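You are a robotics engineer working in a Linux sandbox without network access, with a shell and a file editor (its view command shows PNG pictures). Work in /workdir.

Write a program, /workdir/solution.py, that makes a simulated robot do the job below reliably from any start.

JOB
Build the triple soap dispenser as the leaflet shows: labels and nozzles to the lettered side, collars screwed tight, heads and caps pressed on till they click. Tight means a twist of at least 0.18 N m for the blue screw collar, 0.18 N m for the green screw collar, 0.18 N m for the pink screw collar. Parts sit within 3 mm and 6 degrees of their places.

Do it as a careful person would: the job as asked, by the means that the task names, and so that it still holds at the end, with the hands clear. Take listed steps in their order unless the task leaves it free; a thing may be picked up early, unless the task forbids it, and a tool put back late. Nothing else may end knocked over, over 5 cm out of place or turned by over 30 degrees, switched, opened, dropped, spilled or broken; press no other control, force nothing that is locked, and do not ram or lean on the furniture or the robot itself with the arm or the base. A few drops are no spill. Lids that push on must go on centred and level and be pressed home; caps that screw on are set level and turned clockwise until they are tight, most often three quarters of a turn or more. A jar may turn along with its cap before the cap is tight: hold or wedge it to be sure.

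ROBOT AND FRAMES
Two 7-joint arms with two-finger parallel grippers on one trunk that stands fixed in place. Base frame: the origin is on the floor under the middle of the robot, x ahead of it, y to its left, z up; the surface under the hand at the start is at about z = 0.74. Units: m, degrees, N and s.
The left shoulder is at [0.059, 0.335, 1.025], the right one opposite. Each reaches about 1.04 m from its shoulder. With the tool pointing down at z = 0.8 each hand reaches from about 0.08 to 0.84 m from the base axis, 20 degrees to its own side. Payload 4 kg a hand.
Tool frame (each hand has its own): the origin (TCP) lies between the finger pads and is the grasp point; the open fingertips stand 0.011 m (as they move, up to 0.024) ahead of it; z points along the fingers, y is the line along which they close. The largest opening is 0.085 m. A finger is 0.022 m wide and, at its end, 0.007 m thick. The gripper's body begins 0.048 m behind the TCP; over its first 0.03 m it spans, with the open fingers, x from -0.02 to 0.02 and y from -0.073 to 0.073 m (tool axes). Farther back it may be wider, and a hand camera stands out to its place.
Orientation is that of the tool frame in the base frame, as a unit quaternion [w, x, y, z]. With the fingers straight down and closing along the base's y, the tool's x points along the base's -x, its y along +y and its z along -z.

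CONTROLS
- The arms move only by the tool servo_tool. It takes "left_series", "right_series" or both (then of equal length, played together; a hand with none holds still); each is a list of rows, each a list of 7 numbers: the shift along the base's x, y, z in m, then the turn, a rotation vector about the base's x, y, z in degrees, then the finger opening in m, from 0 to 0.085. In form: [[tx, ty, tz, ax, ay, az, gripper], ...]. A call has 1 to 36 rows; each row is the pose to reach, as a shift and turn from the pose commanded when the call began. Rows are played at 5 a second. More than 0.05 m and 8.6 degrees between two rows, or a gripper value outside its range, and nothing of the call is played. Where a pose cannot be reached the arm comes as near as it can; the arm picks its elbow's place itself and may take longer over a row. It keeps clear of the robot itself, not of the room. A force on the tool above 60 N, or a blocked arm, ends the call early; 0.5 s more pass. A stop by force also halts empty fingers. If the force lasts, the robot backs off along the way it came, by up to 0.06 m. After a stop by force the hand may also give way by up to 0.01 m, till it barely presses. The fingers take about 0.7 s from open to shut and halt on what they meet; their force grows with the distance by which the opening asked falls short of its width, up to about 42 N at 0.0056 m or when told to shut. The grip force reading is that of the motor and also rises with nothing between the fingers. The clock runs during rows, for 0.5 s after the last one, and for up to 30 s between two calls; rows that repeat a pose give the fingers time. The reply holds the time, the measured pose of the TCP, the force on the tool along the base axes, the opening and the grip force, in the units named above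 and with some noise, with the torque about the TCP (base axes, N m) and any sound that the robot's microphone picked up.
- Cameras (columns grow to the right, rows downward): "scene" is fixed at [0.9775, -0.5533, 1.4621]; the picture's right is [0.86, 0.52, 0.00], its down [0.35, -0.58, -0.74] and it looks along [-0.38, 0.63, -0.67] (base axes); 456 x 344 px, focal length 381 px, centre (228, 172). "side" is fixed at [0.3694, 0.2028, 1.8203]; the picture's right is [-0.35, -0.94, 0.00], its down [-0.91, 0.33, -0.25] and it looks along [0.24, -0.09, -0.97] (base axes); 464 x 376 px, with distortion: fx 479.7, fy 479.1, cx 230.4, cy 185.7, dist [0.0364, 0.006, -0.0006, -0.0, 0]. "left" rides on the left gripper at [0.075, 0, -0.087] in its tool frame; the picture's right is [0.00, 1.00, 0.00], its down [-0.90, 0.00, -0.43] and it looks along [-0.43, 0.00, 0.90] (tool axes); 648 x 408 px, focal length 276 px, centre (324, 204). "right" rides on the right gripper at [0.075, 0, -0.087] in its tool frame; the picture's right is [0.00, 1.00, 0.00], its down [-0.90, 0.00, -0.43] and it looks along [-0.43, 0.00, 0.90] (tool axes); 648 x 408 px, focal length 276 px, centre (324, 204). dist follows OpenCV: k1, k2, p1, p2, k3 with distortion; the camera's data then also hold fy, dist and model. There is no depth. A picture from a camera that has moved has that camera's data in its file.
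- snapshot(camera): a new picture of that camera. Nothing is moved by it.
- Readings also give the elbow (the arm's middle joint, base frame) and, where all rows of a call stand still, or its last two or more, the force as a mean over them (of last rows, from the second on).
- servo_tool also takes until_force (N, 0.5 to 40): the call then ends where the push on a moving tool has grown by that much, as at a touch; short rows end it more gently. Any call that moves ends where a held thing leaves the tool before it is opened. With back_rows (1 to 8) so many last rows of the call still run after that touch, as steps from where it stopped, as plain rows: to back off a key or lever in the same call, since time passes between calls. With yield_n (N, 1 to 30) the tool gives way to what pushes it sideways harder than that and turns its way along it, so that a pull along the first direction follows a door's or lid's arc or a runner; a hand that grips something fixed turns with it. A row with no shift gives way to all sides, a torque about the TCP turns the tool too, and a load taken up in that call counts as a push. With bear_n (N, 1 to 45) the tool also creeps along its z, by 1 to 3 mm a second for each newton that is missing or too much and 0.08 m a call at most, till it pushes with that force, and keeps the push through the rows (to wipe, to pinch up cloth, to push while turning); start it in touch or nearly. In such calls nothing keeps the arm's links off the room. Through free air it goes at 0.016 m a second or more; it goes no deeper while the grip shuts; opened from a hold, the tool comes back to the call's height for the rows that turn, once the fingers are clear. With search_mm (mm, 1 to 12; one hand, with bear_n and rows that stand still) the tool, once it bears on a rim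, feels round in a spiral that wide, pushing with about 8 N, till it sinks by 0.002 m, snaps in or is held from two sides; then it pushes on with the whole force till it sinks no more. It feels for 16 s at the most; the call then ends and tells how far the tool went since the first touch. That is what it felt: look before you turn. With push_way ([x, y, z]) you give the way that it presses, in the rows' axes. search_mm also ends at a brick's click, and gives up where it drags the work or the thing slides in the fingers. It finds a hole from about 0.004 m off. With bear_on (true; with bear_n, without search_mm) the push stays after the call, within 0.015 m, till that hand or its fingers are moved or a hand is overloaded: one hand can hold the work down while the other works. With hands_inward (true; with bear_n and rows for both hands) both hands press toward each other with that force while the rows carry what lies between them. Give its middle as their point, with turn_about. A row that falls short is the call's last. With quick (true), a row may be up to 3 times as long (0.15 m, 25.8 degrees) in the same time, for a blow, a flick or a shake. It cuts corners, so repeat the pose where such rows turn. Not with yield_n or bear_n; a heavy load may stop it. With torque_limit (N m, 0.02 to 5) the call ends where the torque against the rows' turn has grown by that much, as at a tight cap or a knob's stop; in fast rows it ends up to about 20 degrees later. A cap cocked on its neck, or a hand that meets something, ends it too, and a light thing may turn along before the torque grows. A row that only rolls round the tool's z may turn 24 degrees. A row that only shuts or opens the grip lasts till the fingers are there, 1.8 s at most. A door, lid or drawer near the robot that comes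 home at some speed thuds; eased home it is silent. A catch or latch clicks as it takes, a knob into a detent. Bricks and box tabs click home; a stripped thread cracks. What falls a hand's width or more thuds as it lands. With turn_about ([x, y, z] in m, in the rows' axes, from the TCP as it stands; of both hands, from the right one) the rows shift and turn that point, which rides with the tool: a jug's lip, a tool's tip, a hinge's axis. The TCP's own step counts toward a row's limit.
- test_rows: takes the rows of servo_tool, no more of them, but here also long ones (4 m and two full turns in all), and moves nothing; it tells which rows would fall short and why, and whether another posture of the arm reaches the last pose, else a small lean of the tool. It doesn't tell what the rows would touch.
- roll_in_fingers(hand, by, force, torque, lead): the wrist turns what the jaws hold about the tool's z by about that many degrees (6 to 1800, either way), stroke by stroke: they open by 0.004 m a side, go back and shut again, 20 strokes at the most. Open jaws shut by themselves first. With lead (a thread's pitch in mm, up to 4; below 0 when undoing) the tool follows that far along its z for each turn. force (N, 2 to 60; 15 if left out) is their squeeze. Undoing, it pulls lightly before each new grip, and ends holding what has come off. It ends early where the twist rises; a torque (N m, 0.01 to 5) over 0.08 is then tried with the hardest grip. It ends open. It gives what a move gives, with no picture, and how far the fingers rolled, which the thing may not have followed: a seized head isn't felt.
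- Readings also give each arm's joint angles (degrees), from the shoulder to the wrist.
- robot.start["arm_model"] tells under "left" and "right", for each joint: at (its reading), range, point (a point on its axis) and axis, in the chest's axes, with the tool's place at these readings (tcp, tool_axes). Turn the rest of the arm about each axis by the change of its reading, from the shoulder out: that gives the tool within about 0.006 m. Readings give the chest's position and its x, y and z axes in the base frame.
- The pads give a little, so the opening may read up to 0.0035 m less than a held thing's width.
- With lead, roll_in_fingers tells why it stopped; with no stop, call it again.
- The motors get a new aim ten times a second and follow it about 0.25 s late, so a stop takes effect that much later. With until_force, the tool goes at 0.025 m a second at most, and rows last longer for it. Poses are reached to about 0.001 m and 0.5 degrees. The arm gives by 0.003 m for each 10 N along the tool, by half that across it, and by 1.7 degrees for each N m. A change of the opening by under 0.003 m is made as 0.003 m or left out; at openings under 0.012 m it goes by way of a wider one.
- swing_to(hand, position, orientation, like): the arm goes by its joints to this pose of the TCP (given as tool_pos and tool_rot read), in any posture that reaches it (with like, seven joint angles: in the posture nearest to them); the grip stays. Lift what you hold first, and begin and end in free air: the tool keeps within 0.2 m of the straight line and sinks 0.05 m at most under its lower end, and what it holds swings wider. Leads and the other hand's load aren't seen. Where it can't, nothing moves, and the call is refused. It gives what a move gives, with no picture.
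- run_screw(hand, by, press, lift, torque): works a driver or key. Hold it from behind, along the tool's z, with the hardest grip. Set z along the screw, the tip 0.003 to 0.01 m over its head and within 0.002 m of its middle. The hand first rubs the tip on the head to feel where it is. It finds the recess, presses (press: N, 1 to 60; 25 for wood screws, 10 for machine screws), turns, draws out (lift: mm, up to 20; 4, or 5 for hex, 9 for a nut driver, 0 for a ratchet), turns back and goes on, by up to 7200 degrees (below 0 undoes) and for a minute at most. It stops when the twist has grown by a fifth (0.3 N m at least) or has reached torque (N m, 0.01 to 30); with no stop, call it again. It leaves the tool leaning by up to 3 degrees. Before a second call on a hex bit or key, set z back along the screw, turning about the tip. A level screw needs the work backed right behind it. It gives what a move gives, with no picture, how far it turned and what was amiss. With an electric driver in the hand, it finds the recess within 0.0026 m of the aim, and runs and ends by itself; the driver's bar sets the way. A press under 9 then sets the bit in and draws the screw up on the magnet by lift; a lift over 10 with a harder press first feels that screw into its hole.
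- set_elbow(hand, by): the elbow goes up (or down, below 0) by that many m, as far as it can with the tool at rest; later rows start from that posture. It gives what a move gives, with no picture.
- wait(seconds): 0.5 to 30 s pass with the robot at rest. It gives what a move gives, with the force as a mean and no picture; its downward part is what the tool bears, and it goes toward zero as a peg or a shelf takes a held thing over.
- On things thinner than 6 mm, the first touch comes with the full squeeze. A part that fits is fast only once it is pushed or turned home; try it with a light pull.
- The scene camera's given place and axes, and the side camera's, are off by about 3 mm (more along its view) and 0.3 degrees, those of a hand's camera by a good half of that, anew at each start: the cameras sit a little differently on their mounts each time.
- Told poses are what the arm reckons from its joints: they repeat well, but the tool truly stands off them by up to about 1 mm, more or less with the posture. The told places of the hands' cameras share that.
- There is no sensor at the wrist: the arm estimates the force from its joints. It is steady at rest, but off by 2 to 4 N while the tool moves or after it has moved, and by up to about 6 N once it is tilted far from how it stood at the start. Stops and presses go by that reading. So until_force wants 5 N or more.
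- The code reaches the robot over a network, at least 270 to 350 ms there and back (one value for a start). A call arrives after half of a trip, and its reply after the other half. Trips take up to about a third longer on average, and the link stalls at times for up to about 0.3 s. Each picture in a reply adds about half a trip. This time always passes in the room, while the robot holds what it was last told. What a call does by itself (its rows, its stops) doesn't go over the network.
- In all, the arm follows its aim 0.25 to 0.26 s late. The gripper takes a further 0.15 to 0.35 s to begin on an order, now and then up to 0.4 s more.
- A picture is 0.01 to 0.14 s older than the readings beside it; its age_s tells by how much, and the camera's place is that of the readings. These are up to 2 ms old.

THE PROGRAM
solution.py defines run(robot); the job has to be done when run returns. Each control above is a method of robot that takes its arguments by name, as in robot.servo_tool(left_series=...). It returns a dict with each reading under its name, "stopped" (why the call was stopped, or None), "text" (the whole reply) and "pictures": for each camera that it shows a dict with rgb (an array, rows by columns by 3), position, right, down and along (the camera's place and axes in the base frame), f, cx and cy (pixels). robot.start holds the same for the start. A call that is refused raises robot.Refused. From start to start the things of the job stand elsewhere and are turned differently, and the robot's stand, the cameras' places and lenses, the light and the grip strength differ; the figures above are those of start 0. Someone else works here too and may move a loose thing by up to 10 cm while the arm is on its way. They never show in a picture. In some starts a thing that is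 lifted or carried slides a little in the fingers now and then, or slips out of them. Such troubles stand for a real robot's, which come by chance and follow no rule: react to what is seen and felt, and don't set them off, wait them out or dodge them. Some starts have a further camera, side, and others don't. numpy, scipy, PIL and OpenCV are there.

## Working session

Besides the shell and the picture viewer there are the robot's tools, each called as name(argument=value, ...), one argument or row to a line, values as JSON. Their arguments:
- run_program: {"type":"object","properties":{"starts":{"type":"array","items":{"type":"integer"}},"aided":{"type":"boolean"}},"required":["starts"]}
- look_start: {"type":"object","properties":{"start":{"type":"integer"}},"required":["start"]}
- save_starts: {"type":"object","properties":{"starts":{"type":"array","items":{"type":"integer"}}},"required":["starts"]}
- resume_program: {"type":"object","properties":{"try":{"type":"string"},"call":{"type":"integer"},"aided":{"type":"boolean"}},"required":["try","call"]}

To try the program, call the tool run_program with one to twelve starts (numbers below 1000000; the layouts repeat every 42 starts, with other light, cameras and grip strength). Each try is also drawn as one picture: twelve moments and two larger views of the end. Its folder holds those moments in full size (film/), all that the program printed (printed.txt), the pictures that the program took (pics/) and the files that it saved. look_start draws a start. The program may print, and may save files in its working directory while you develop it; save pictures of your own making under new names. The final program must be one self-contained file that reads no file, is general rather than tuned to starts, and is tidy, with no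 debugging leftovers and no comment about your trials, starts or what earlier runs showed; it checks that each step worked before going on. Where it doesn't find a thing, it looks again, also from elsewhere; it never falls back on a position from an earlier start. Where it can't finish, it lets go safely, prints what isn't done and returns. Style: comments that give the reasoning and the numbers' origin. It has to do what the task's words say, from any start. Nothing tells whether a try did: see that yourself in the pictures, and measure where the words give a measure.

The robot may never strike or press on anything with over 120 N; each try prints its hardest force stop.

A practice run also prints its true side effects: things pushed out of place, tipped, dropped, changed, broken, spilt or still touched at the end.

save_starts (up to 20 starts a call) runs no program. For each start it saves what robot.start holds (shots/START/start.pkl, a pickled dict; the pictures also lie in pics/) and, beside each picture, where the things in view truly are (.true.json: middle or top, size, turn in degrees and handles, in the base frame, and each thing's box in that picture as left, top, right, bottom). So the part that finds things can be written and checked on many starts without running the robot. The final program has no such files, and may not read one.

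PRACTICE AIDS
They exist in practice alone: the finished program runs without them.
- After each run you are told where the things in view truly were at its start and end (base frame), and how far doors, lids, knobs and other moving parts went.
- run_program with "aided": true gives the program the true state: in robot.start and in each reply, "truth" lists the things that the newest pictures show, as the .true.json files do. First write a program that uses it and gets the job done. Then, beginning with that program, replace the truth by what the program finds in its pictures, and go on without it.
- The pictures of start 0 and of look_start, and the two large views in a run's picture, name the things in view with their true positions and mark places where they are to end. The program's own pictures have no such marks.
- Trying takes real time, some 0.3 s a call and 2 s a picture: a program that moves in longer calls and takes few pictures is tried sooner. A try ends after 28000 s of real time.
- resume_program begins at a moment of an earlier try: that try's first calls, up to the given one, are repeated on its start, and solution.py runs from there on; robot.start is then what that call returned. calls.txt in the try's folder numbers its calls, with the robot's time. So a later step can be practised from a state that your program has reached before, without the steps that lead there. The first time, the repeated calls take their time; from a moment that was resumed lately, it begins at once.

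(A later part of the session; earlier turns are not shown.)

```bash
cd /workdir && cat src/g_*.py src/h_*.py
```

```text
# ------------------------------------------------------------------------------------------------
# The arms
# ------------------------------------------------------------------------------------------------

OPEN = 0.085
WRIST_BEHIND = 0.3095   # wrist centre behind the TCP, from arm_model
UPPER_ARM, FOREARM = 0.42, 0.314
WALL = 0.56             # for the wrist: a wall stands at y = 0.68
REACH = (0.29, 0.715)   # shoulder to wrist with the elbow bent by 135 and by 26 degrees (limits: 145, 2)
FULL_REACH = 0.73       # with 12 degrees, only to get hold of a part
ROLL = (10.0, 310.0)    # see Arm.roll; the last joint's +-175 degrees less room for the elbow's swing
PARK = {"left": (0.45, 0.48, 1.02), "right": (0.40, -0.60, 1.02)}
CLEARING = {"left": (0.38, 0.13, 1.0), "right": (0.38, -0.54, 1.0)}
POINT_DOWN = np.diag([-1.0, 1.0, -1.0])


class Setback(Exception):
    """Something did not go as planned; the step may be tried again."""


class Stuck(Exception):
    """The step cannot be done."""


def tool_pose(at, yaw, tilt=0.0):
    """Fingers down, closing along a level line. The camera looks toward `yaw`, and `tilt` swings
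    the fingertips that way too."""
    return frame(at, turn((0, 0, yaw)) @ turn((0, -tilt, 0)) @ POINT_DOWN)


def tool_yaw(pose):
    return math.degrees(math.atan2(-pose[0, 1], pose[1, 1]))


def tool_tilt(pose):
    return math.degrees(math.atan2(-pose[2, 0], -pose[2, 2]))


class Arm:
    def __init__(self, robot, side, readings):
        self.robot, self.side, self.readings = robot, side, readings
        self.sign = 1.0 if side == "left" else -1.0
        self.shoulder = np.add(robot.start["arm_model"][side]["point"][1], robot.start["chest position"])
        self.opening = OPEN             # the commanded opening
        # The camera's pose in the tool frame. Its told place wanders by a millimetre round the tool's
        # as that turns, so it is read only once, and then calibrated.
        told = robot.start["pictures"][side]
        axes = Rotation.from_matrix(np.transpose([told["right"], told["down"], told["along"]]))
        self.mount = inverse(self.pose) @ frame(told["position"], axes.as_matrix())
        self.load = None                # the part in the fingers
        self.grip = None                # its pose in the tool frame, as last seen
        self.seat = None                # the same as it was taken, or after its last slide
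        self.clicked = False            # whether the part being fitted has snapped in
        self.shunned = []               # tool poses at which something went wrong
        self.view = None                # its camera's last picture

    @property
    def pose(self):
        w, x, y, z = self.readings[self.side + "_tool_rot"]
        return frame(self.readings[self.side + "_tool_pos"], Rotation.from_quat([x, y, z, w]).as_matrix())

    @property
    def width(self):
        return self.readings[self.side + "_grip_width"]

    @property
    def twist(self):
        """The torque on the tool about the vertical; positive while it turns something clockwise."""
        return self.readings[self.side + "_torque"][2]

    def holds(self, kind):
        """The pads give by up to 3.5 mm."""
        return self.opening == 0 and -0.0045 < self.width - kind.width < 0.003

    def wrist(self, pose):
        return pose[:3, 3] - WRIST_BEHIND * pose[:3, 2]

    def bearing(self, point):
        return math.degrees(math.atan2(point[1] - self.shoulder[1], point[0] - self.shoulder[0]))

    def roll(self, pose, near=160.0):
        """How far the tool is turned away from looking straight out from the shoulder, which is
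        where the last joint has its dead sector: each arm can only turn one way round from there."""
        return near + wrap(self.sign * (tool_yaw(pose) - self.bearing(self.wrist(pose))) - near)

    def stretch(self, pose):
        return length(self.wrist(pose) - self.shoulder)

    def bend(self, pose):
        """The angle of the wrist, with the elbow straight above the line from the shoulder."""
        arm = self.wrist(pose) - self.shoulder
        inner = math.acos(np.clip((arm @ arm + FOREARM ** 2 - UPPER_ARM ** 2) / (2 * length(arm) * FOREARM), -1, 1))
        slope = math.atan2(arm[2], length(arm[:2])) - inner
        forearm = np.array([*arm[:2] / length(arm[:2]) * math.cos(slope), math.sin(slope)])
        return math.degrees(math.acos(np.clip(forearm @ pose[:3, 2], -1, 1)))

    def reaches(self, pose, limit=REACH[1]):
        """The wrist bends by up to 117 degrees, and a steep tilt takes up some of the last joint's range."""
        spare = max(0.0, 150 - lean_of(pose))
        return (REACH[0] <= self.stretch(pose) <= limit and ROLL[0] + spare <= self.roll(pose) <= ROLL[1] - spare
                and self.bend(pose) < 110 and self.wrist(pose)[1] < WALL)

    def within_reach(self, pose, limit=REACH[1]):
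        """The pose, moved level toward or away from the shoulder as far as the elbow needs."""
        arm = self.wrist(pose) - self.shoulder
        wanted = np.clip(length(arm), REACH[0], limit)
        flat = math.sqrt(max(wanted ** 2 - arm[2] ** 2, 0.01))
        return shifted(pose, *(arm[:2] * (flat / length(arm[:2]) - 1)))

    def above(self, pose, height):
        """This much higher, and drawn in if the arm would otherwise be stretched more than it is there."""
        return self.within_reach(shifted(pose, z=height), max(REACH[1], self.stretch(pose)))

    def path(self, goals, step=0.04):
        """Poses along straight lines from the present pose, turning the way round that the last
        joint allows. That joint reads about 160 less the roll."""
        poses, start = [], self.pose
        roll = self.roll(start, 160 - self.readings[self.side + "_joint angles"][6])
        for goal in goals:
            spin = wrap(tool_yaw(goal) - tool_yaw(start))
            swing = wrap(self.bearing(self.wrist(goal)) - self.bearing(self.wrist(start)))
            if abs(spin - swing) > 15:
                spin += 360 * round((self.sign * (self.roll(goal) - roll) + swing - spin) / 360)
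            rest = turn_between(start, upright(0, 0, 0, -spin) @ goal)
            shift = goal[:3, 3] - start[:3, 3]
            count = max(1, math.ceil(length(shift) / step), math.ceil((abs(spin) + length(rest)) / 8))
            for t in np.arange(1, count) / count:
                pose = frame(start[:3, 3] + t * shift, turn((0, 0, t * spin)) @ turn(t * rest) @ start[:3, :3])
                poses.append(self.within_reach(pose) if abs(spin) > 15 else pose)
            poses.append(goal)
            start, roll = goal, roll + self.sign * (spin - swing)
        return [pose for last, goal in zip([self.pose] + poses, poses) for pose in self._split(last, goal)]

    @staticmethod
    def _split(start, goal):
        """Keeps a row under its limit of 0.05 m."""
        count = math.ceil(length(goal[:3, 3] - start[:3, 3]) / 0.048)
        return [frame(start[:3, 3] + t * (goal[:3, 3] - start[:3, 3]), turn(t * turn_between(start, goal)) @ start[:3, :3])
                for t in np.arange(1, count) / count] + [goal]

    def rows(self, poses, start):
        return [[*map(float, pose[:3, 3] - start[:3, 3]), *map(float, turn_between(start, pose)),
                 float(self.opening)] for pose in poses]

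    def call(self, control, **arguments):
        reply = getattr(self.robot, control)(**arguments)
        self.readings.update(reply)
        self.clicked = (self.clicked or "heard: snap" in reply["text"]) and "heard: pop" not in reply["text"]
        return reply

    def play(self, poses, **options):
        """Runs the poses as rows and gives the last reply. Rows count from the commanded pose, which
        is not told; counting from the measured one makes each move correct the one before."""
        start = self.pose
        for first in range(0, len(poses), 20):      # 20 rows of 8 degrees stay short of half a turn
            part = poses[first:first + 20]
            reply = self.call("servo_tool", **{self.side + "_series": self.rows(part, start)}, **options)
            if reply["stopped"]:
                break
            start = part[-1]
        return reply

    def miss(self, goal):
        """How far the tool is from the goal, with a degree counted as 2 mm."""
        return max(length(self.pose[:3, 3] - goal[:3, 3]), 0.002 * length(turn_between(self.pose, goal)))

    def move(self, *goals, step=0.04, within=0.004, if_needed=False):
        """Through free air, by way of each goal, to `within` of the last."""
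        if if_needed and self.miss(goals[-1]) <= within:
            return
        for _ in range(3):
            poses = self.path(goals, step)
            stopped = self.play(poses + poses[-1:])["stopped"]
            if stopped:
                raise Setback(stopped)
            goals = goals[-1:]
            if self.miss(goals[0]) <= within:
                return
        if self.miss(goals[0]) > 0.006:
            self.shunned.append(goals[0])
            raise Setback("the arm fell short")

    def feel_to(self, goal, force=10, step=0.01):
        """Slowly along a straight line; tells whether it touched something on the way. The force
        reading wanders by up to 4 N while the arm moves."""
        return bool(self.play(self.path([goal], step) + [goal], until_force=force)["stopped"])

    def descend(self, goal, within=0.001):
        """Down among the parts, where nothing should be in the way."""
        self.move(self.above(goal, self.pose[2, 3] - goal[2, 3]), within=0.002, if_needed=True)
        if self.feel_to(goal):
            self.shunned.append(goal)
            raise Setback("something is in the way of the hand")
        self.move(goal, step=0.005, within=within, if_needed=True)

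    def rise(self, height):
        """Straight up to this height of the TCP."""
        if height > self.pose[2, 3] + 0.002:
            self.move(self.within_reach(shifted(self.pose, z=height - self.pose[2, 3])), step=0.02, within=0.006)

    def press(self, force):
        """Bears straight down with this force, unless the part has snapped in already."""
        if not self.clicked:
            self.play([self.pose] * 8, bear_n=force, push_way=[0, 0, -1])

    def look(self):
        self.call("wait", seconds=0.5)      # the arm creeps on by 0.3 mm after a move
        self.view = View(self.robot.snapshot(camera=self.side)["pictures"][self.side], self)
        return self.view

    def set_fingers(self, opening):
        self.opening = float(np.clip(opening, 0, OPEN))
        self.play([self.pose])

    def facing(self, at, roll, tilt=0.0):
        """The tool at this point, turned by `roll` from looking straight out."""
        return tool_pose(at, self.bearing(at) + self.sign * roll, tilt)

    def park(self):
        """Out on its own side, yet far enough from the shoulder that the upper arm leans forward."""
        goal = self.facing(PARK[self.side], np.clip(self.roll(self.pose), 90, 230))
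        if length(self.pose[:3, 3] - goal[:3, 3]) > 0.02:
            self.move(shifted(self.pose, z=max(0.0, 0.95 - self.pose[2, 3])), goal)

    def untwist(self):
        """Turning the tool swings the elbow round, and once the upper arm leans back the arm cannot
        find its way out again. So it is then swung into a plain posture, away from wall and shelf."""
        joints = self.readings[self.side + "_joint angles"]
        if joints[1] > 3 and abs(joints[2]) < 75:
            return
        goal = self.facing(CLEARING[self.side], np.clip(self.roll(self.pose), 110, 230))
        self.rise(0.96)
        self.play(self.path([frame(goal[:3, 3], self.pose[:3, :3])]))
        x, y, z, w = map(float, Rotation.from_matrix(goal[:3, :3]).as_quat())
        try:
            self.call("swing_to", hand=self.side, position=list(CLEARING[self.side]), orientation=[w, x, y, z],
                      like=[-self.sign * self.bearing(goal[:3, 3]), 12, 0, 100, 0, 70, 175 - self.roll(goal)])
        except self.robot.Refused:
            pass
# ------------------------------------------------------------------------------------------------
# Choosing grips and routes. A hold is the tool's pose in the frame of the part that it grips.
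# Costs are in made-up units, of which a tilt of 20 degrees or a gap of only 10 mm counts as one.
# ------------------------------------------------------------------------------------------------

def table_gaps(tool, opening):
    """How high each of the gripper's boxes is above the table."""
    up = (tool[2, 0], -abs(tool[2, 1]), tool[2, 2])
    return tool[2, 3] - TABLE + (gripper_boxes(opening) * up).min(axis=1).sum(axis=1)


def clearance(tool, opening, cloud):
    """The gripper's least distance from the points, up to 2 cm."""
    boxes = gripper_boxes(opening)
    points = carry(inverse(tool), cloud)
    points[:, 1] = np.abs(points[:, 1])
    x, y, z = points.T
    points = points[(y < 0.1) & (z < 0.045) & (np.abs(x) < np.where(z < -0.055, 0.12, 0.04))]   # the rest is 2 cm off
    gaps = np.maximum(np.maximum(boxes[:, :1] - points, points - boxes[:, 1:]), 0)
    return math.sqrt((gaps ** 2).sum(axis=2).min(initial=0.02 ** 2))


def nearby(cloud, point):
    """The points that a gripper at this point could come near: within a cone that opens upward."""
    rise = cloud[:, 2] - point[2]
    return cloud[(rise > -0.04) & (np.hypot(*(cloud[:, :2] - point[:2]).T) < 0.19 + 1.3 * rise)]


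def tool_on(kind, yaw, tilt, along=0.0, raised=0.0):
    height = kind.low + raised + kind.bite * math.cos(math.radians(tilt)) + 0.011 * abs(math.sin(math.radians(tilt)))
    return tool_pose((along / 1e3, 0, height), yaw, tilt) @ frame((0, 0, kind.bite - fingertips(kind.width)))


def suits(kind, hold):
    """Whether the fingers miss all else of the part: its nozzle, flange or shoulders."""
    return clearance(hold, kind.width + 0.008, kind.cloud) > 0.0015


@functools.lru_cache(maxsize=None)
def standing_holds(kind):
    """The holds from the part's top, with their costs. The yoke is taken 4 mm higher where it lies on the table."""
    holds = [(abs(along) / 40 + raised / 0.004, tool_on(kind, yaw, tilt, along, raised))
             for yaw, along in kind.flats or [(yaw, 0) for yaw in range(0, 360, 15)]
             for tilt in (0, 10, -10, 20, -20, 30, -30, 38, -38, 45, -45) for raised in ((0, 0.004) if kind.flats else (0,))]
    return [(cost, hold) for cost, hold in holds if suits(kind, hold)]


def squared(grip, kind):
    """The part's pose in the tool frame once the pads have centred it and laid it along their faces."""
    point, line = carry(grip, (0, 0, kind.span.mean())), grip[:3, 1 if kind.flats else 2]
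    along = Rotation.align_vectors([line * ((0, 1, 0) if kind.flats else (1, 0, 1))], [line])[0].as_matrix()
    return frame(point * (1, 0, 1), along) @ frame(-point) @ grip


def turned_down(hold, lean, yaw=0.0):
    """The tool's attitude when it has swung the part about the closing line to this lean."""
    return tool_pose((0, 0, 0), yaw, tool_tilt(hold) - math.copysign(lean, tool_tilt(hold)))


def fallen_holds(part, lean, cramped=False):
    """The holds, with their costs, that swing a fallen part to this lean. The gripper tilts by 45
    degrees toward its camera and 60 away before it meets the table, so a quarter turn is shared
    between taking and setting down. The pads are placed to have much of the part between them,
    yet to leave it little to fall when the fingertips are down on the table. Where it is `cramped`,
    holds with the pads off to either side, or with less of the part between them, are offered too."""
    kind, holds = part.kind, []
    tips = fingertips(kind.width)
    aside, bite = np.mgrid[-14:15:2, -2:23:2].reshape(2, -1) / 1e3
    shifts = np.column_stack([aside, 0 * aside, bite - tips])
    axis = np.outer(np.arange(*kind.span, 0.001), (0, 0, 1))
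    uphill = math.degrees(math.atan2(part.pose[2, 1], part.pose[2, 0]))
    for yaw, tilt in itertools.product(uphill + np.arange(0, 360, 15), np.arange(-180, 180, 7.5)):
        centred = tool_pose((0, 0, kind.span.mean()), yaw, tilt)
        taking, setting = part.pose @ centred, turned_down(centred, lean)
        if abs(taking[2, 1]) > 0.26 or not all(-47 < tool_tilt(tool) < 62 for tool in (taking, setting)):
            continue
        x, _, z = np.moveaxis(carry(inverse(centred), axis) - shifts[:, None], -1, 0)
        contact = ((np.abs(x) < 0.01) & (z < tips - 0.001) & (z > tips - 0.035)).sum(axis=1)       # in mm
        gap = table_gaps(taking, kind.width + 0.012).min() + shifts @ taking[2, :3]
        fall = (carry(setting @ inverse(centred), kind.cloud)[:, 2].min() - TABLE + 0.002
                - table_gaps(setting, kind.width).min() - shifts @ setting[2, :3])
        cost = np.maximum(fall, 0) / 0.003 + np.maximum(13 - contact, 0) / 2 + np.maximum(0.004 - gap, 0) / 0.002 + np.abs(aside) / 0.02
        cost[(contact < 5) | (gap < 0.002) | (fall > 0.02)] = np.inf
        groups = (np.digitize(aside, (-0.005, 0.005)) + 3 * (contact < 10)) * cramped
        for group in np.unique(groups):
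            fitting = (k for k in np.argsort(cost) if groups[k] == group and cost[k] < np.inf and suits(kind, centred @ frame(shifts[k])))
            holds += [(cost[k] + 10 * abs(taking[2, 1]), centred @ frame(shifts[k])) for k in itertools.islice(fitting, 1)]
    return holds


def resting(kind, hold, lean, xy, yaw):
    """The pose of a held part at this lean and spot, lowered till it or the fingertips meet the table."""
    tool = turned_down(hold, lean, yaw)
    pose = tool @ inverse(hold)
    gap = min(carry(pose, kind.cloud)[:, 2].min() - TABLE, table_gaps(tool, kind.width).min() - 0.002)
    return shifted(pose, *(xy - carry(pose, kind.middle)[:2]), -gap)


def pose_cost(arm, tool, opening, cloud, least):
    """What speaks against bringing the tool down there; infinite if it cannot be done."""
    gaps = table_gaps(tool, opening)
    if gaps[0] < 0.001 or not arm.reaches(tool, FULL_REACH):
        return math.inf
    room = gaps[2:].min()
    for height in (0, 0.03, 0.06):
        room = min(room, clearance(arm.above(tool, height), opening, cloud))
        if room < least:
            return math.inf
    stretch, top = arm.stretch(tool), shifted(tool, z=0.1)
    trouble = sum(length(tool[:2, 3] - other[:2, 3]) < 0.04 and length(turn_between(tool, other)) < 25 for other in arm.shunned)
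    return (4 * (1 - room / 0.02) ** 2 + ((180 - lean_of(tool)) / 28) ** 2 + (max(0.0, arm.stretch(top) - 0.68) / 0.024) ** 2
            + max(0.0, 0.36 - stretch) / 0.04 + max(0.0, arm.bend(top) - 90) / 10 + 4 * trouble)


class Plan:
    """One way to carry a part: the arm, its hold, how wide the fingers may open on the way in, and
    the part's pose at the far end."""

    def __init__(self, cost, part, arm, hold, opening, end=None):
        self.cost, self.part, self.arm, self.hold, self.opening, self.end = cost, part, arm, hold, opening, end


def cheapest(plans):
    return min(filter(None, plans), key=lambda plan: plan.cost, default=None)


def takings(arms, part, holds, cloud):
    """The plans, as yet without an end, to take the part by one of these holds."""
    kind, plans = part.kind, []
    cloud = nearby(cloud, carry(part.pose, (0, 0, kind.low)))
    for arm, (cost, hold) in itertools.product(arms, holds):
        for spare, extra in ((0.024, 0.0), (0.012, 1.0), (0.007, 3.0)):
            extra += pose_cost(arm, part.pose @ hold, kind.width + spare, cloud, 0.003)
            if extra < math.inf:
                plans.append(Plan(cost + extra, part, arm, hold, kind.width + spare))
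            if extra < 3:
                break
    return plans


def best_plan(plans, ends_for, cloud, lift, wanted=lambda end: True):
    """The cheapest of these plans together with one of the ends_for(hold) that is wanted, or None.
    The tool must be able to come straight down there from `lift` above."""
    best, clouds = None, {}
    for plan in sorted(plans, key=lambda plan: plan.cost):
        if best and plan.cost >= best.cost:
            break
        arm, kind, ends = plan.arm, plan.part.kind, []
        for end in ends_for(plan.hold):
            tool = end @ plan.hold
            if not (arm.reaches(tool) and arm.reaches(shifted(tool, z=lift))):
                continue
            spot = tuple(np.round(tool[:3, 3] / 0.02) * 0.02)
            if spot not in clouds:
                clouds[spot] = nearby(cloud, np.array(spot))
            start = plan.part.pose @ plan.hold
            ends.append((plan.cost + pose_cost(arm, tool, kind.width + 0.008, clouds[spot], 0.0015)
                         + abs(arm.roll(start) - arm.roll(tool)) / 300 + 2 * length(tool[:2, 3] - start[:2, 3]), end))
        for cost, end in sorted(ends, key=lambda entry: entry[0]):
            if cost < (best.cost if best else math.inf) and wanted(end):
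                best = Plan(cost, plan.part, arm, plan.hold, plan.opening, end)
    return best


class Skyline:
    """How high the hand and its load have to be over each spot: 2 cm above the floor, or above
    whatever stands within 1.5 cm of it."""
    CORNER, CELL, SHAPE = np.array([-0.1, -1.0]), 0.005, (280, 400)

    def __init__(self, cloud, floor):
        self.heights = np.full(self.SHAPE, floor, np.float32)
        np.maximum.at(self.heights, self.cells(cloud), cloud[:, 2])
        self.heights = cv2.dilate(self.heights, disc(7)) + 0.02

    def cells(self, points):
        return tuple(np.clip(np.int32((points[:, :2] - self.CORNER) / self.CELL), 0, np.subtract(self.SHAPE, 1)).T)

    def lifts(self, arm, tools):
        """How much higher each of these tool poses has to be; below 0 if it could be lower."""
        points = np.concatenate([np.stack(np.meshgrid(*(np.linspace(low, high, math.ceil((high - low) / 0.02) + 1) for low, high in box.T)),
                                          axis=-1).reshape(-1, 3) for box in gripper_boxes(max(arm.width, arm.opening))])
        points = np.concatenate([points, points * (1, -1, 1)] + ([carry(arm.grip, arm.load.kind.cloud)] if arm.load else []))
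        return np.array([(self.heights[self.cells(body)] - body[:, 2]).max() for body in (carry(tool, points) for tool in tools)])
```

```bash
cd /workdir && cat src/i_*.py
```

```text
# ------------------------------------------------------------------------------------------------
# What is on the table, and the looking that keeps this up to date
# ------------------------------------------------------------------------------------------------

CEILING = 1.02      # for the TCP: the wrist stands 0.38 m higher, and a shelf hangs at 1.41
# x, y toward the arm's own side, roll and tilt of views that together cover the table and, being
# turned different ways, tell how the camera sits on its mount.
SURVEY = ((0.62, 0.42, 40, 12), (0.62, 0.14, 40, 12), (0.52, 0.14, 115, 0),
          (0.52, 0.42, 80, 0), (0.42, 0.42, 170, 10), (0.42, 0.14, 205, 10))


class Bench:
    def __init__(self, robot):
        readings = dict(robot.start)
        self.arms = [Arm(robot, side, readings) for side in ("left", "right")]
        self.room = None
        self.stand = Part("stand", STAND, colour="slate")
        self.rack = Part("rack", RACK, colour="wood")
        self.trestle = Part("yoke rest", TRESTLE, colour="wood")
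        self.fitted = [self.stand]
        self.loose = ([Part(colour + " bottle", BOTTLE, colour=colour) for colour in COLOURS] + [Part("yoke", YOKE, colour="slate")]
                      + [Part(f"{colour} {name}", kind, colour=colour)
                         for name, kind in (("collar", COLLAR), ("head", HEAD)) for colour in COLOURS]
                      + [Part("cap", CAP, colour="black") for _ in POSTS] + [Part("insert", INSERT, colour="white") for _ in SLOTS])

    def standing(self, but=None):
        """The parts that are in no hand and whose place is known."""
        return [part for part in self.fitted + self.loose + [self.rack, self.trestle]
                if part.pose is not None and part is not but and all(part is not arm.load for arm in self.arms)]

    def missing(self):
        """The parts whose place is not known, the tall ones first: they hide the others."""
        parts = [part for part in [self.rack, self.stand] + self.loose if part.pose is None and not part.racked]
        return sorted(parts, key=lambda part: part.kind is not BOTTLE)

    def cloud(self, but=None):
        return np.concatenate([part.cloud for part in self.standing(but)] + [self.room.cloud])

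    def top(self):
        """The height of the tallest part, also of one that may have been moved unseen."""
        return max([part.cloud[:, 2].max() for part in self.standing()] + [TABLE + BOTTLE.shape.height])

    def lose(self, part, where=None):
        racked = [other for other in self.loose if other.racked] + [self.rack]
        for other in racked if part in racked else [part]:
            other.lose(other.middle if where is None else where)

    # -- moving about ----------------------------------------------------------------------------

    def call_on(self, arm):
        """Only one arm works at a time; the other waits at its side."""
        for other in self.arms:
            if other is not arm:
                other.park()
        if not arm.load:
            arm.untwist()

    def travel(self, arm, goal, low=False):
        """To the goal, or as far above it as things demand; nearer the robot where the leaflet or the
        caddy is in the way. A load is carried `low` while all places are known, so that it comes to
        less harm if it falls."""
        self.call_on(arm)
        low = low and not self.missing()
        skyline, routes = Skyline(self.cloud(), TABLE if low else self.top()), []
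        for back in (0, 0.06, 0.12, 0.18):
            by_way_of = [arm.within_reach(shifted(pose, x=-back)) for pose in (arm.pose, goal) if back]
            poses = [arm.pose] + arm.path(by_way_of + [goal], 0.03)
            heights = np.array([pose[2, 3] for pose in poses]) + np.maximum(skyline.lifts(arm, poses), -1.0 if low else 0.0)
            routes.append((np.maximum(heights - CEILING, 0).sum() + back / 50, poses, heights))
            if heights.max() <= CEILING:
                break
        _, poses, heights = min(routes, key=lambda route: route[0])
        heights[[0, -1]] = np.maximum(heights[[0, -1]], (arm.pose[2, 3], goal[2, 3]))
        # The arm cuts corners, so it climbs a row early, and by 3 cm a row at most.
        apart = np.abs(np.subtract.outer(*[np.arange(len(poses))] * 2))
        heights = np.minimum((heights - 0.03 * np.maximum(apart - 1, 0)).max(axis=1), CEILING)
        log("travel", len(poses), np.round(heights[[0, len(poses) // 2, -1]], 3), "back" * (len(routes) > 1))
        arm.rise(heights[0])
        arm.move(*[arm.within_reach(shifted(pose, z=height - pose[2, 3])) for pose, height in zip(poses[1:], heights[1:])], step=0.048)

    def withdraw(self, arm):
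        arm.rise(min(CEILING, self.top() + 0.055))

    def look_at(self, points, normal=None, unlike=()):
        """Takes a picture from where the points show best, if they can be seen at all, and from another
        side than the views in `unlike`. A patch of wall has a `normal`. A loaded hand only shifts."""
        parts, middle, options = self.standing(), points.mean(axis=0), []
        cloud, loaded = self.cloud(), [arm for arm in self.arms if arm.load]
        for arm in loaded or self.arms:
            if arm.load:
                tools = [shifted(arm.pose, x, y) for x, y in itertools.product(np.linspace(-0.08, 0.08, 5), repeat=2)]
            else:
                tools = [arm.facing((*(middle[:2] + shift), z), roll, tilt) for shift in itertools.product(np.linspace(-0.16, 0.16, 5), repeat=2)
                         for z, tilt in ((0.9, 0), (0.9, 25), (1.0, 0)) for roll in range(45, 280, 45)]
            for tool, lift in zip(tools, Skyline(cloud, self.top()).lifts(arm, tools)):
                tool = shifted(tool, z=max(lift, 0.0))
                if arm.reaches(tool) and tool[2, 3] <= CEILING:
                    view = arm.view.from_tool(tool)
                    worth = view.detail(points, parts) * (1 if normal is None else sharpness(view, points, normal))
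                    for other in unlike:        # in full from 45 degrees apart
                        ways = [(one.pose[:3, 3] - middle) / length(one.pose[:3, 3] - middle) for one in (view, other)]
                        worth *= min(1.0, (1 - ways[0] @ ways[1]) / 0.3)
                    effort = length(tool[:3, 3] - arm.pose[:3, 3]) + abs(arm.roll(tool) - arm.roll(arm.pose)) / 400
                    options.append((worth / (1 + effort), arm, tool))
        worth, arm, tool = max(options, key=lambda option: option[0], default=(0, None, None))
        if worth <= 0:
            return []
        self.travel(arm, tool)
        return [arm.look()]

    def look_round(self, point, radius):
        """Three pictures of what is at this point, from different sides."""
        points, views = np.array([point + r * heading(angle) for angle in range(0, 360, 45) for r in (radius / 3, radius)]), []
        for _ in range(3):
            views += self.look_at(points, unlike=views)
        return views

    # -- finding ---------------------------------------------------------------------------------

    def survey(self):
        views = []
        for arm in reversed(self.arms):
            arm.untwist()
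        for arm in self.arms:
            self.call_on(arm)
            for x, y, roll, tilt in SURVEY:
                arm.move(arm.facing((x, arm.sign * y, CEILING), roll, tilt))
                views.append(arm.look())
        self.room = Room(views)
        found = [part for part in self.missing() if self.spot(part, views, self.room.area)]
        for arm in self.arms:
            calibrate(arm, [view for view in views if view.arm is arm], found)
        for part in found + [part for part in self.standing() if part.racked]:
            clearest = max(views, key=lambda view: view.detail(part.cloud[::5], self.standing(part)))
            self.refit(part, [clearest])
            if part.kind in (STAND, BOTTLE):
                part.front_known = read_front(part, views, self.standing())

    def spot(self, part, views, area):
        """Looks for a part standing upright in these views, and places what goes with it."""
        if not locate(part, views, self.standing(part), self.room, area):
            return False
        if part.kind is YOKE:
            self.trestle.pose = shifted(part.pose, z=-YOKE.rest)
        if part is self.rack:
            slots = [Part("slot", INSERT, part.pose @ frame((x / 1e3, 0, 0.012)), "white") for x in SLOTS]
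            slots.sort(key=lambda slot: -Fit([slot], views, [part], on_table(0.002, 0), 0.003).support)
            for insert, slot in zip([other for other in self.loose if other.racked], slots):
                insert.pose = slot.pose
        return True

    def examine(self, part, view, refuted):
        """Goes to look closely at what may be the part in this view; tells whether it was."""
        for _ in range(2):
            contrast, point = sighting(part, [view], self.standing(), self.room, self.room.area, refuted)
            log("sighting", part.name, round(contrast, 2), point)
            if contrast < 0.15:
                break
            refuted.append(point)
            views = self.look_round(point, part.kind.size + 0.015)
            nearer = sighting(part, views, self.standing(), self.room, (*(point[:2] - 0.07), *(point[:2] + 0.07)))
            if nearer[0] > 0.15 and recognise(part, views, self.standing(), nearer[1]):
                log("FOUND", part.name, np.round(part.middle, 3), round(lean_of(part.pose)))
                if part.kind is YOKE and part.stands and abs(part.pose[2, 3] - TABLE - YOKE.rest) < 0.003:
                    self.trestle.pose = shifted(part.pose, z=-YOKE.rest)
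                return True
        return False

    def find(self, part):
        """Looks for a part from new places: first round where it was, then all over the table."""
        areas, refuted = [self.room.area], []
        if part.last_seen is not None:
            areas[:0] = [(*(part.last_seen - margin), *(part.last_seen + margin)) for margin in (0.07, 0.22)]
        for area in areas:
            xy = Ground(area, 0.02).xy.reshape(-1, 2)
            unseen = np.column_stack([xy, np.full(len(xy), TABLE + 0.01)])[self.room.holds(xy) & (xy[:, 0] < 0.93)]
            views = []
            while len(unseen) and len(views) < 14:
                crowd = np.linalg.norm(unseen[:, None, :2] - unseen[::5, :2], axis=2) < 0.17
                patch = crowd[:, crowd.sum(axis=0).argmax()]
                new = self.look_at(unseen[patch])
                views += new
                if new and (self.examine(part, new[0], refuted) if part.kind.width else self.spot(part, views, self.room.area)):
                    return
                shown = new[0].shows(unseen, self.standing(), margin=25) if new else patch
                unseen = unseen[~(shown if shown.any() else patch)]
        raise Stuck(f"the {part.name} is nowhere to be seen")

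    def find_front(self, part):
        """Looks at one side after the other until it is clear which has the label."""
        views, first = [], part.pose
        for yaw in range(0, 360, part.kind.outline_period):
            if not part.front_known:
                side = first @ upright(0, 0, 0, yaw)
                views += self.look_at(np.concatenate([p for p, _ in label_patches(part, side)]), -side[:3, 1])
                self.insist_on(part, views[-1:], 0.005)
                part.front_known = read_front(part, views, self.standing())
        if not part.front_known:
            raise Setback(f"the label of the {part.name} cannot be made out")

    def find_build(self):
        """Seeks the stand, with all that is in it, within 13 cm and 30 degrees of where it was."""
        pivot, views = self.stand.pose[:3, 3], []
        for _ in range(3):
            views += self.look_at(np.concatenate([part.cloud[::20] for part in self.fitted]), unlike=views)
        shifts, yaws = np.mgrid[-0.13:0.131:0.0065, -0.13:0.131:0.0065, :1].reshape(3, -1).T, np.arange(-30, 31, 3.0)
        border = carry(self.stand.pose, np.insert(Prism(16, 0, 0, 127, 37).ring, 2, 0, axis=1))
        scores = np.zeros((len(yaws), len(shifts)))
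        for view, (points, colour) in itertools.product(views, [(part.cloud[::9], part.colour) for part in self.fitted] + [(border, "bare")]):
            image = 0.3 + (view.likeness(colour) - 0.3) * view.open_pixels([])
            points = points[view.shows(points, self.fitted)] - pivot
            for row, yaw in zip(scores, yaws if len(points) else ()):
                row += view.sample(image, view.project(pivot + points @ turn((0, 0, -yaw)) + shifts[:, None])[0]).sum(axis=1)
        before = [part.pose for part in self.fitted]
        for best in np.argsort(-scores, axis=None)[:30:5]:
            move = nudge(np.array([*shifts[best % len(shifts)], 0, 0, yaws[best // len(shifts)]]), pivot)
            for part, pose in zip(self.fitted, before):
                part.pose = move @ pose
            if self.fit_build(views, 0.008) > 0.5:
                return
        raise Stuck("the stand is nowhere to be seen")

    # -- measuring -------------------------------------------------------------------------------

    def refit(self, part, views, reach=0.005):
        """Sets a part onto its edges; tells whether it is there, as far as the views show."""
        trial, yaw = part.at(part.pose), 6 if part.kind.period or not part.stands else 0
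        fit = Fit([trial], views, self.standing(part), on_table(reach, yaw), reach, frame(part.middle)) if views else None
        if not fit or fit.count < 20:
            return True
        log("refit", part.name, np.round(fit.moved[[0, 1, 5]] * (1e3, 1e3, 1), 1), round(fit.support, 2), fit.count)
        if fit.support > 0.35:
            part.pose = trial.pose
        return fit.support > 0.35

    def insist_on(self, part, views, reach):
        if not self.refit(part, views, reach):
            self.lose(part)
            raise Setback(f"the {part.name} is not where it was")

    def take_stock(self, view):
        """Gives up the places of parts that this view shows to have gone. A part that is there fills
        0.2 of its outline with its colour at the least, and a big one 0.45."""
        for part in self.loose + [self.rack]:
            if part in self.standing() and part.kind is not INSERT:
                points = part.cloud[::5]
                shown = view.shows(points, self.standing(), but=part)
                if shown.mean() > 0.6 and view.sample(view.likeness(part.colour), view.project(points[shown])[0][None]).mean() < (
                        0.3 if part.kind.size > 0.05 else 0.12):
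                    log("GONE", part.name)
                    self.lose(part)

    def fit_build(self, views, reach):
        """Fits all that is built so far as one body; gives the share of its edges that were found."""
        trials = [part.at(part.pose) for part in self.fitted]
        others = trials + [part for part in self.standing() if part not in self.fitted]
        fit = Fit(trials, views, others, on_table(max(reach, 0.003), 1.5), reach)
        log("build", np.round(fit.moved[[0, 1, 5]] * (1e3, 1e3, 1), 1), round(fit.support, 2), fit.count, np.round(fit.doubt[[0, 1, 5]] * (1e3, 1e3, 1), 2))
        if fit.support > 0.35:
            for part, trial in zip(self.fitted, trials):
                part.pose = trial.pose
        return fit.support if fit.count >= 20 else 1.0

    def measure_build(self, views, reach):
        if self.fit_build(views, reach) <= 0.35:
            self.find_build()
            raise Setback("the stand was not where it had been")

    def measure_load(self, arm, view):
        """Sees how the upright load sits in the fingers: it may have slid down, and the facets of a
        neck or head turn it as the pads close. A view from one side tells a slide only from 3 mm on."""
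        part, kind, fits = arm.load, arm.load.kind, []
        if not arm.holds(kind):
            raise Setback(f"the {part.name} has slipped in the fingers")
        seat = arm.pose @ arm.seat
        for slide in (0, 0.005, 0.01, 0.015):
            view.held = [part.at(shifted(seat, z=-slide))]
            freedom = (0.0007, 0.0003, 0.002 if slide else 0.0002, 0.3, 1, 0.5 if kind.flats else 4 if kind.period else 0)
            fit = Fit(view.held, [view], self.standing(), freedom, 0.003, upright(*carry(view.held[0].pose, (0, 0, kind.low)), tool_yaw(arm.pose)))
            slid = seat[2, 3] - view.held[0].pose[2, 3]
            if not slide or slid > 0.003:
                fits.append((fit.support - (0.1 if slide else 0), slid, view.held, fit))
        _, slid, view.held, fit = max(fits, key=lambda entry: entry[0])
        log("in hand", round(arm.width * 1e3, 1), round(slid * 1e3, 1), np.round(fit.moved * (1e3, 1e3, 1e3, 1, 1, 1), 1), round(fit.support, 2), fit.count)
        if fit.support < 0.3:
            view.held = [part.at(seat)]
        elif slid > 0.003:
            arm.seat = inverse(arm.pose) @ shifted(seat, z=-slid)
        arm.grip = inverse(arm.pose) @ view.held[0].pose
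```

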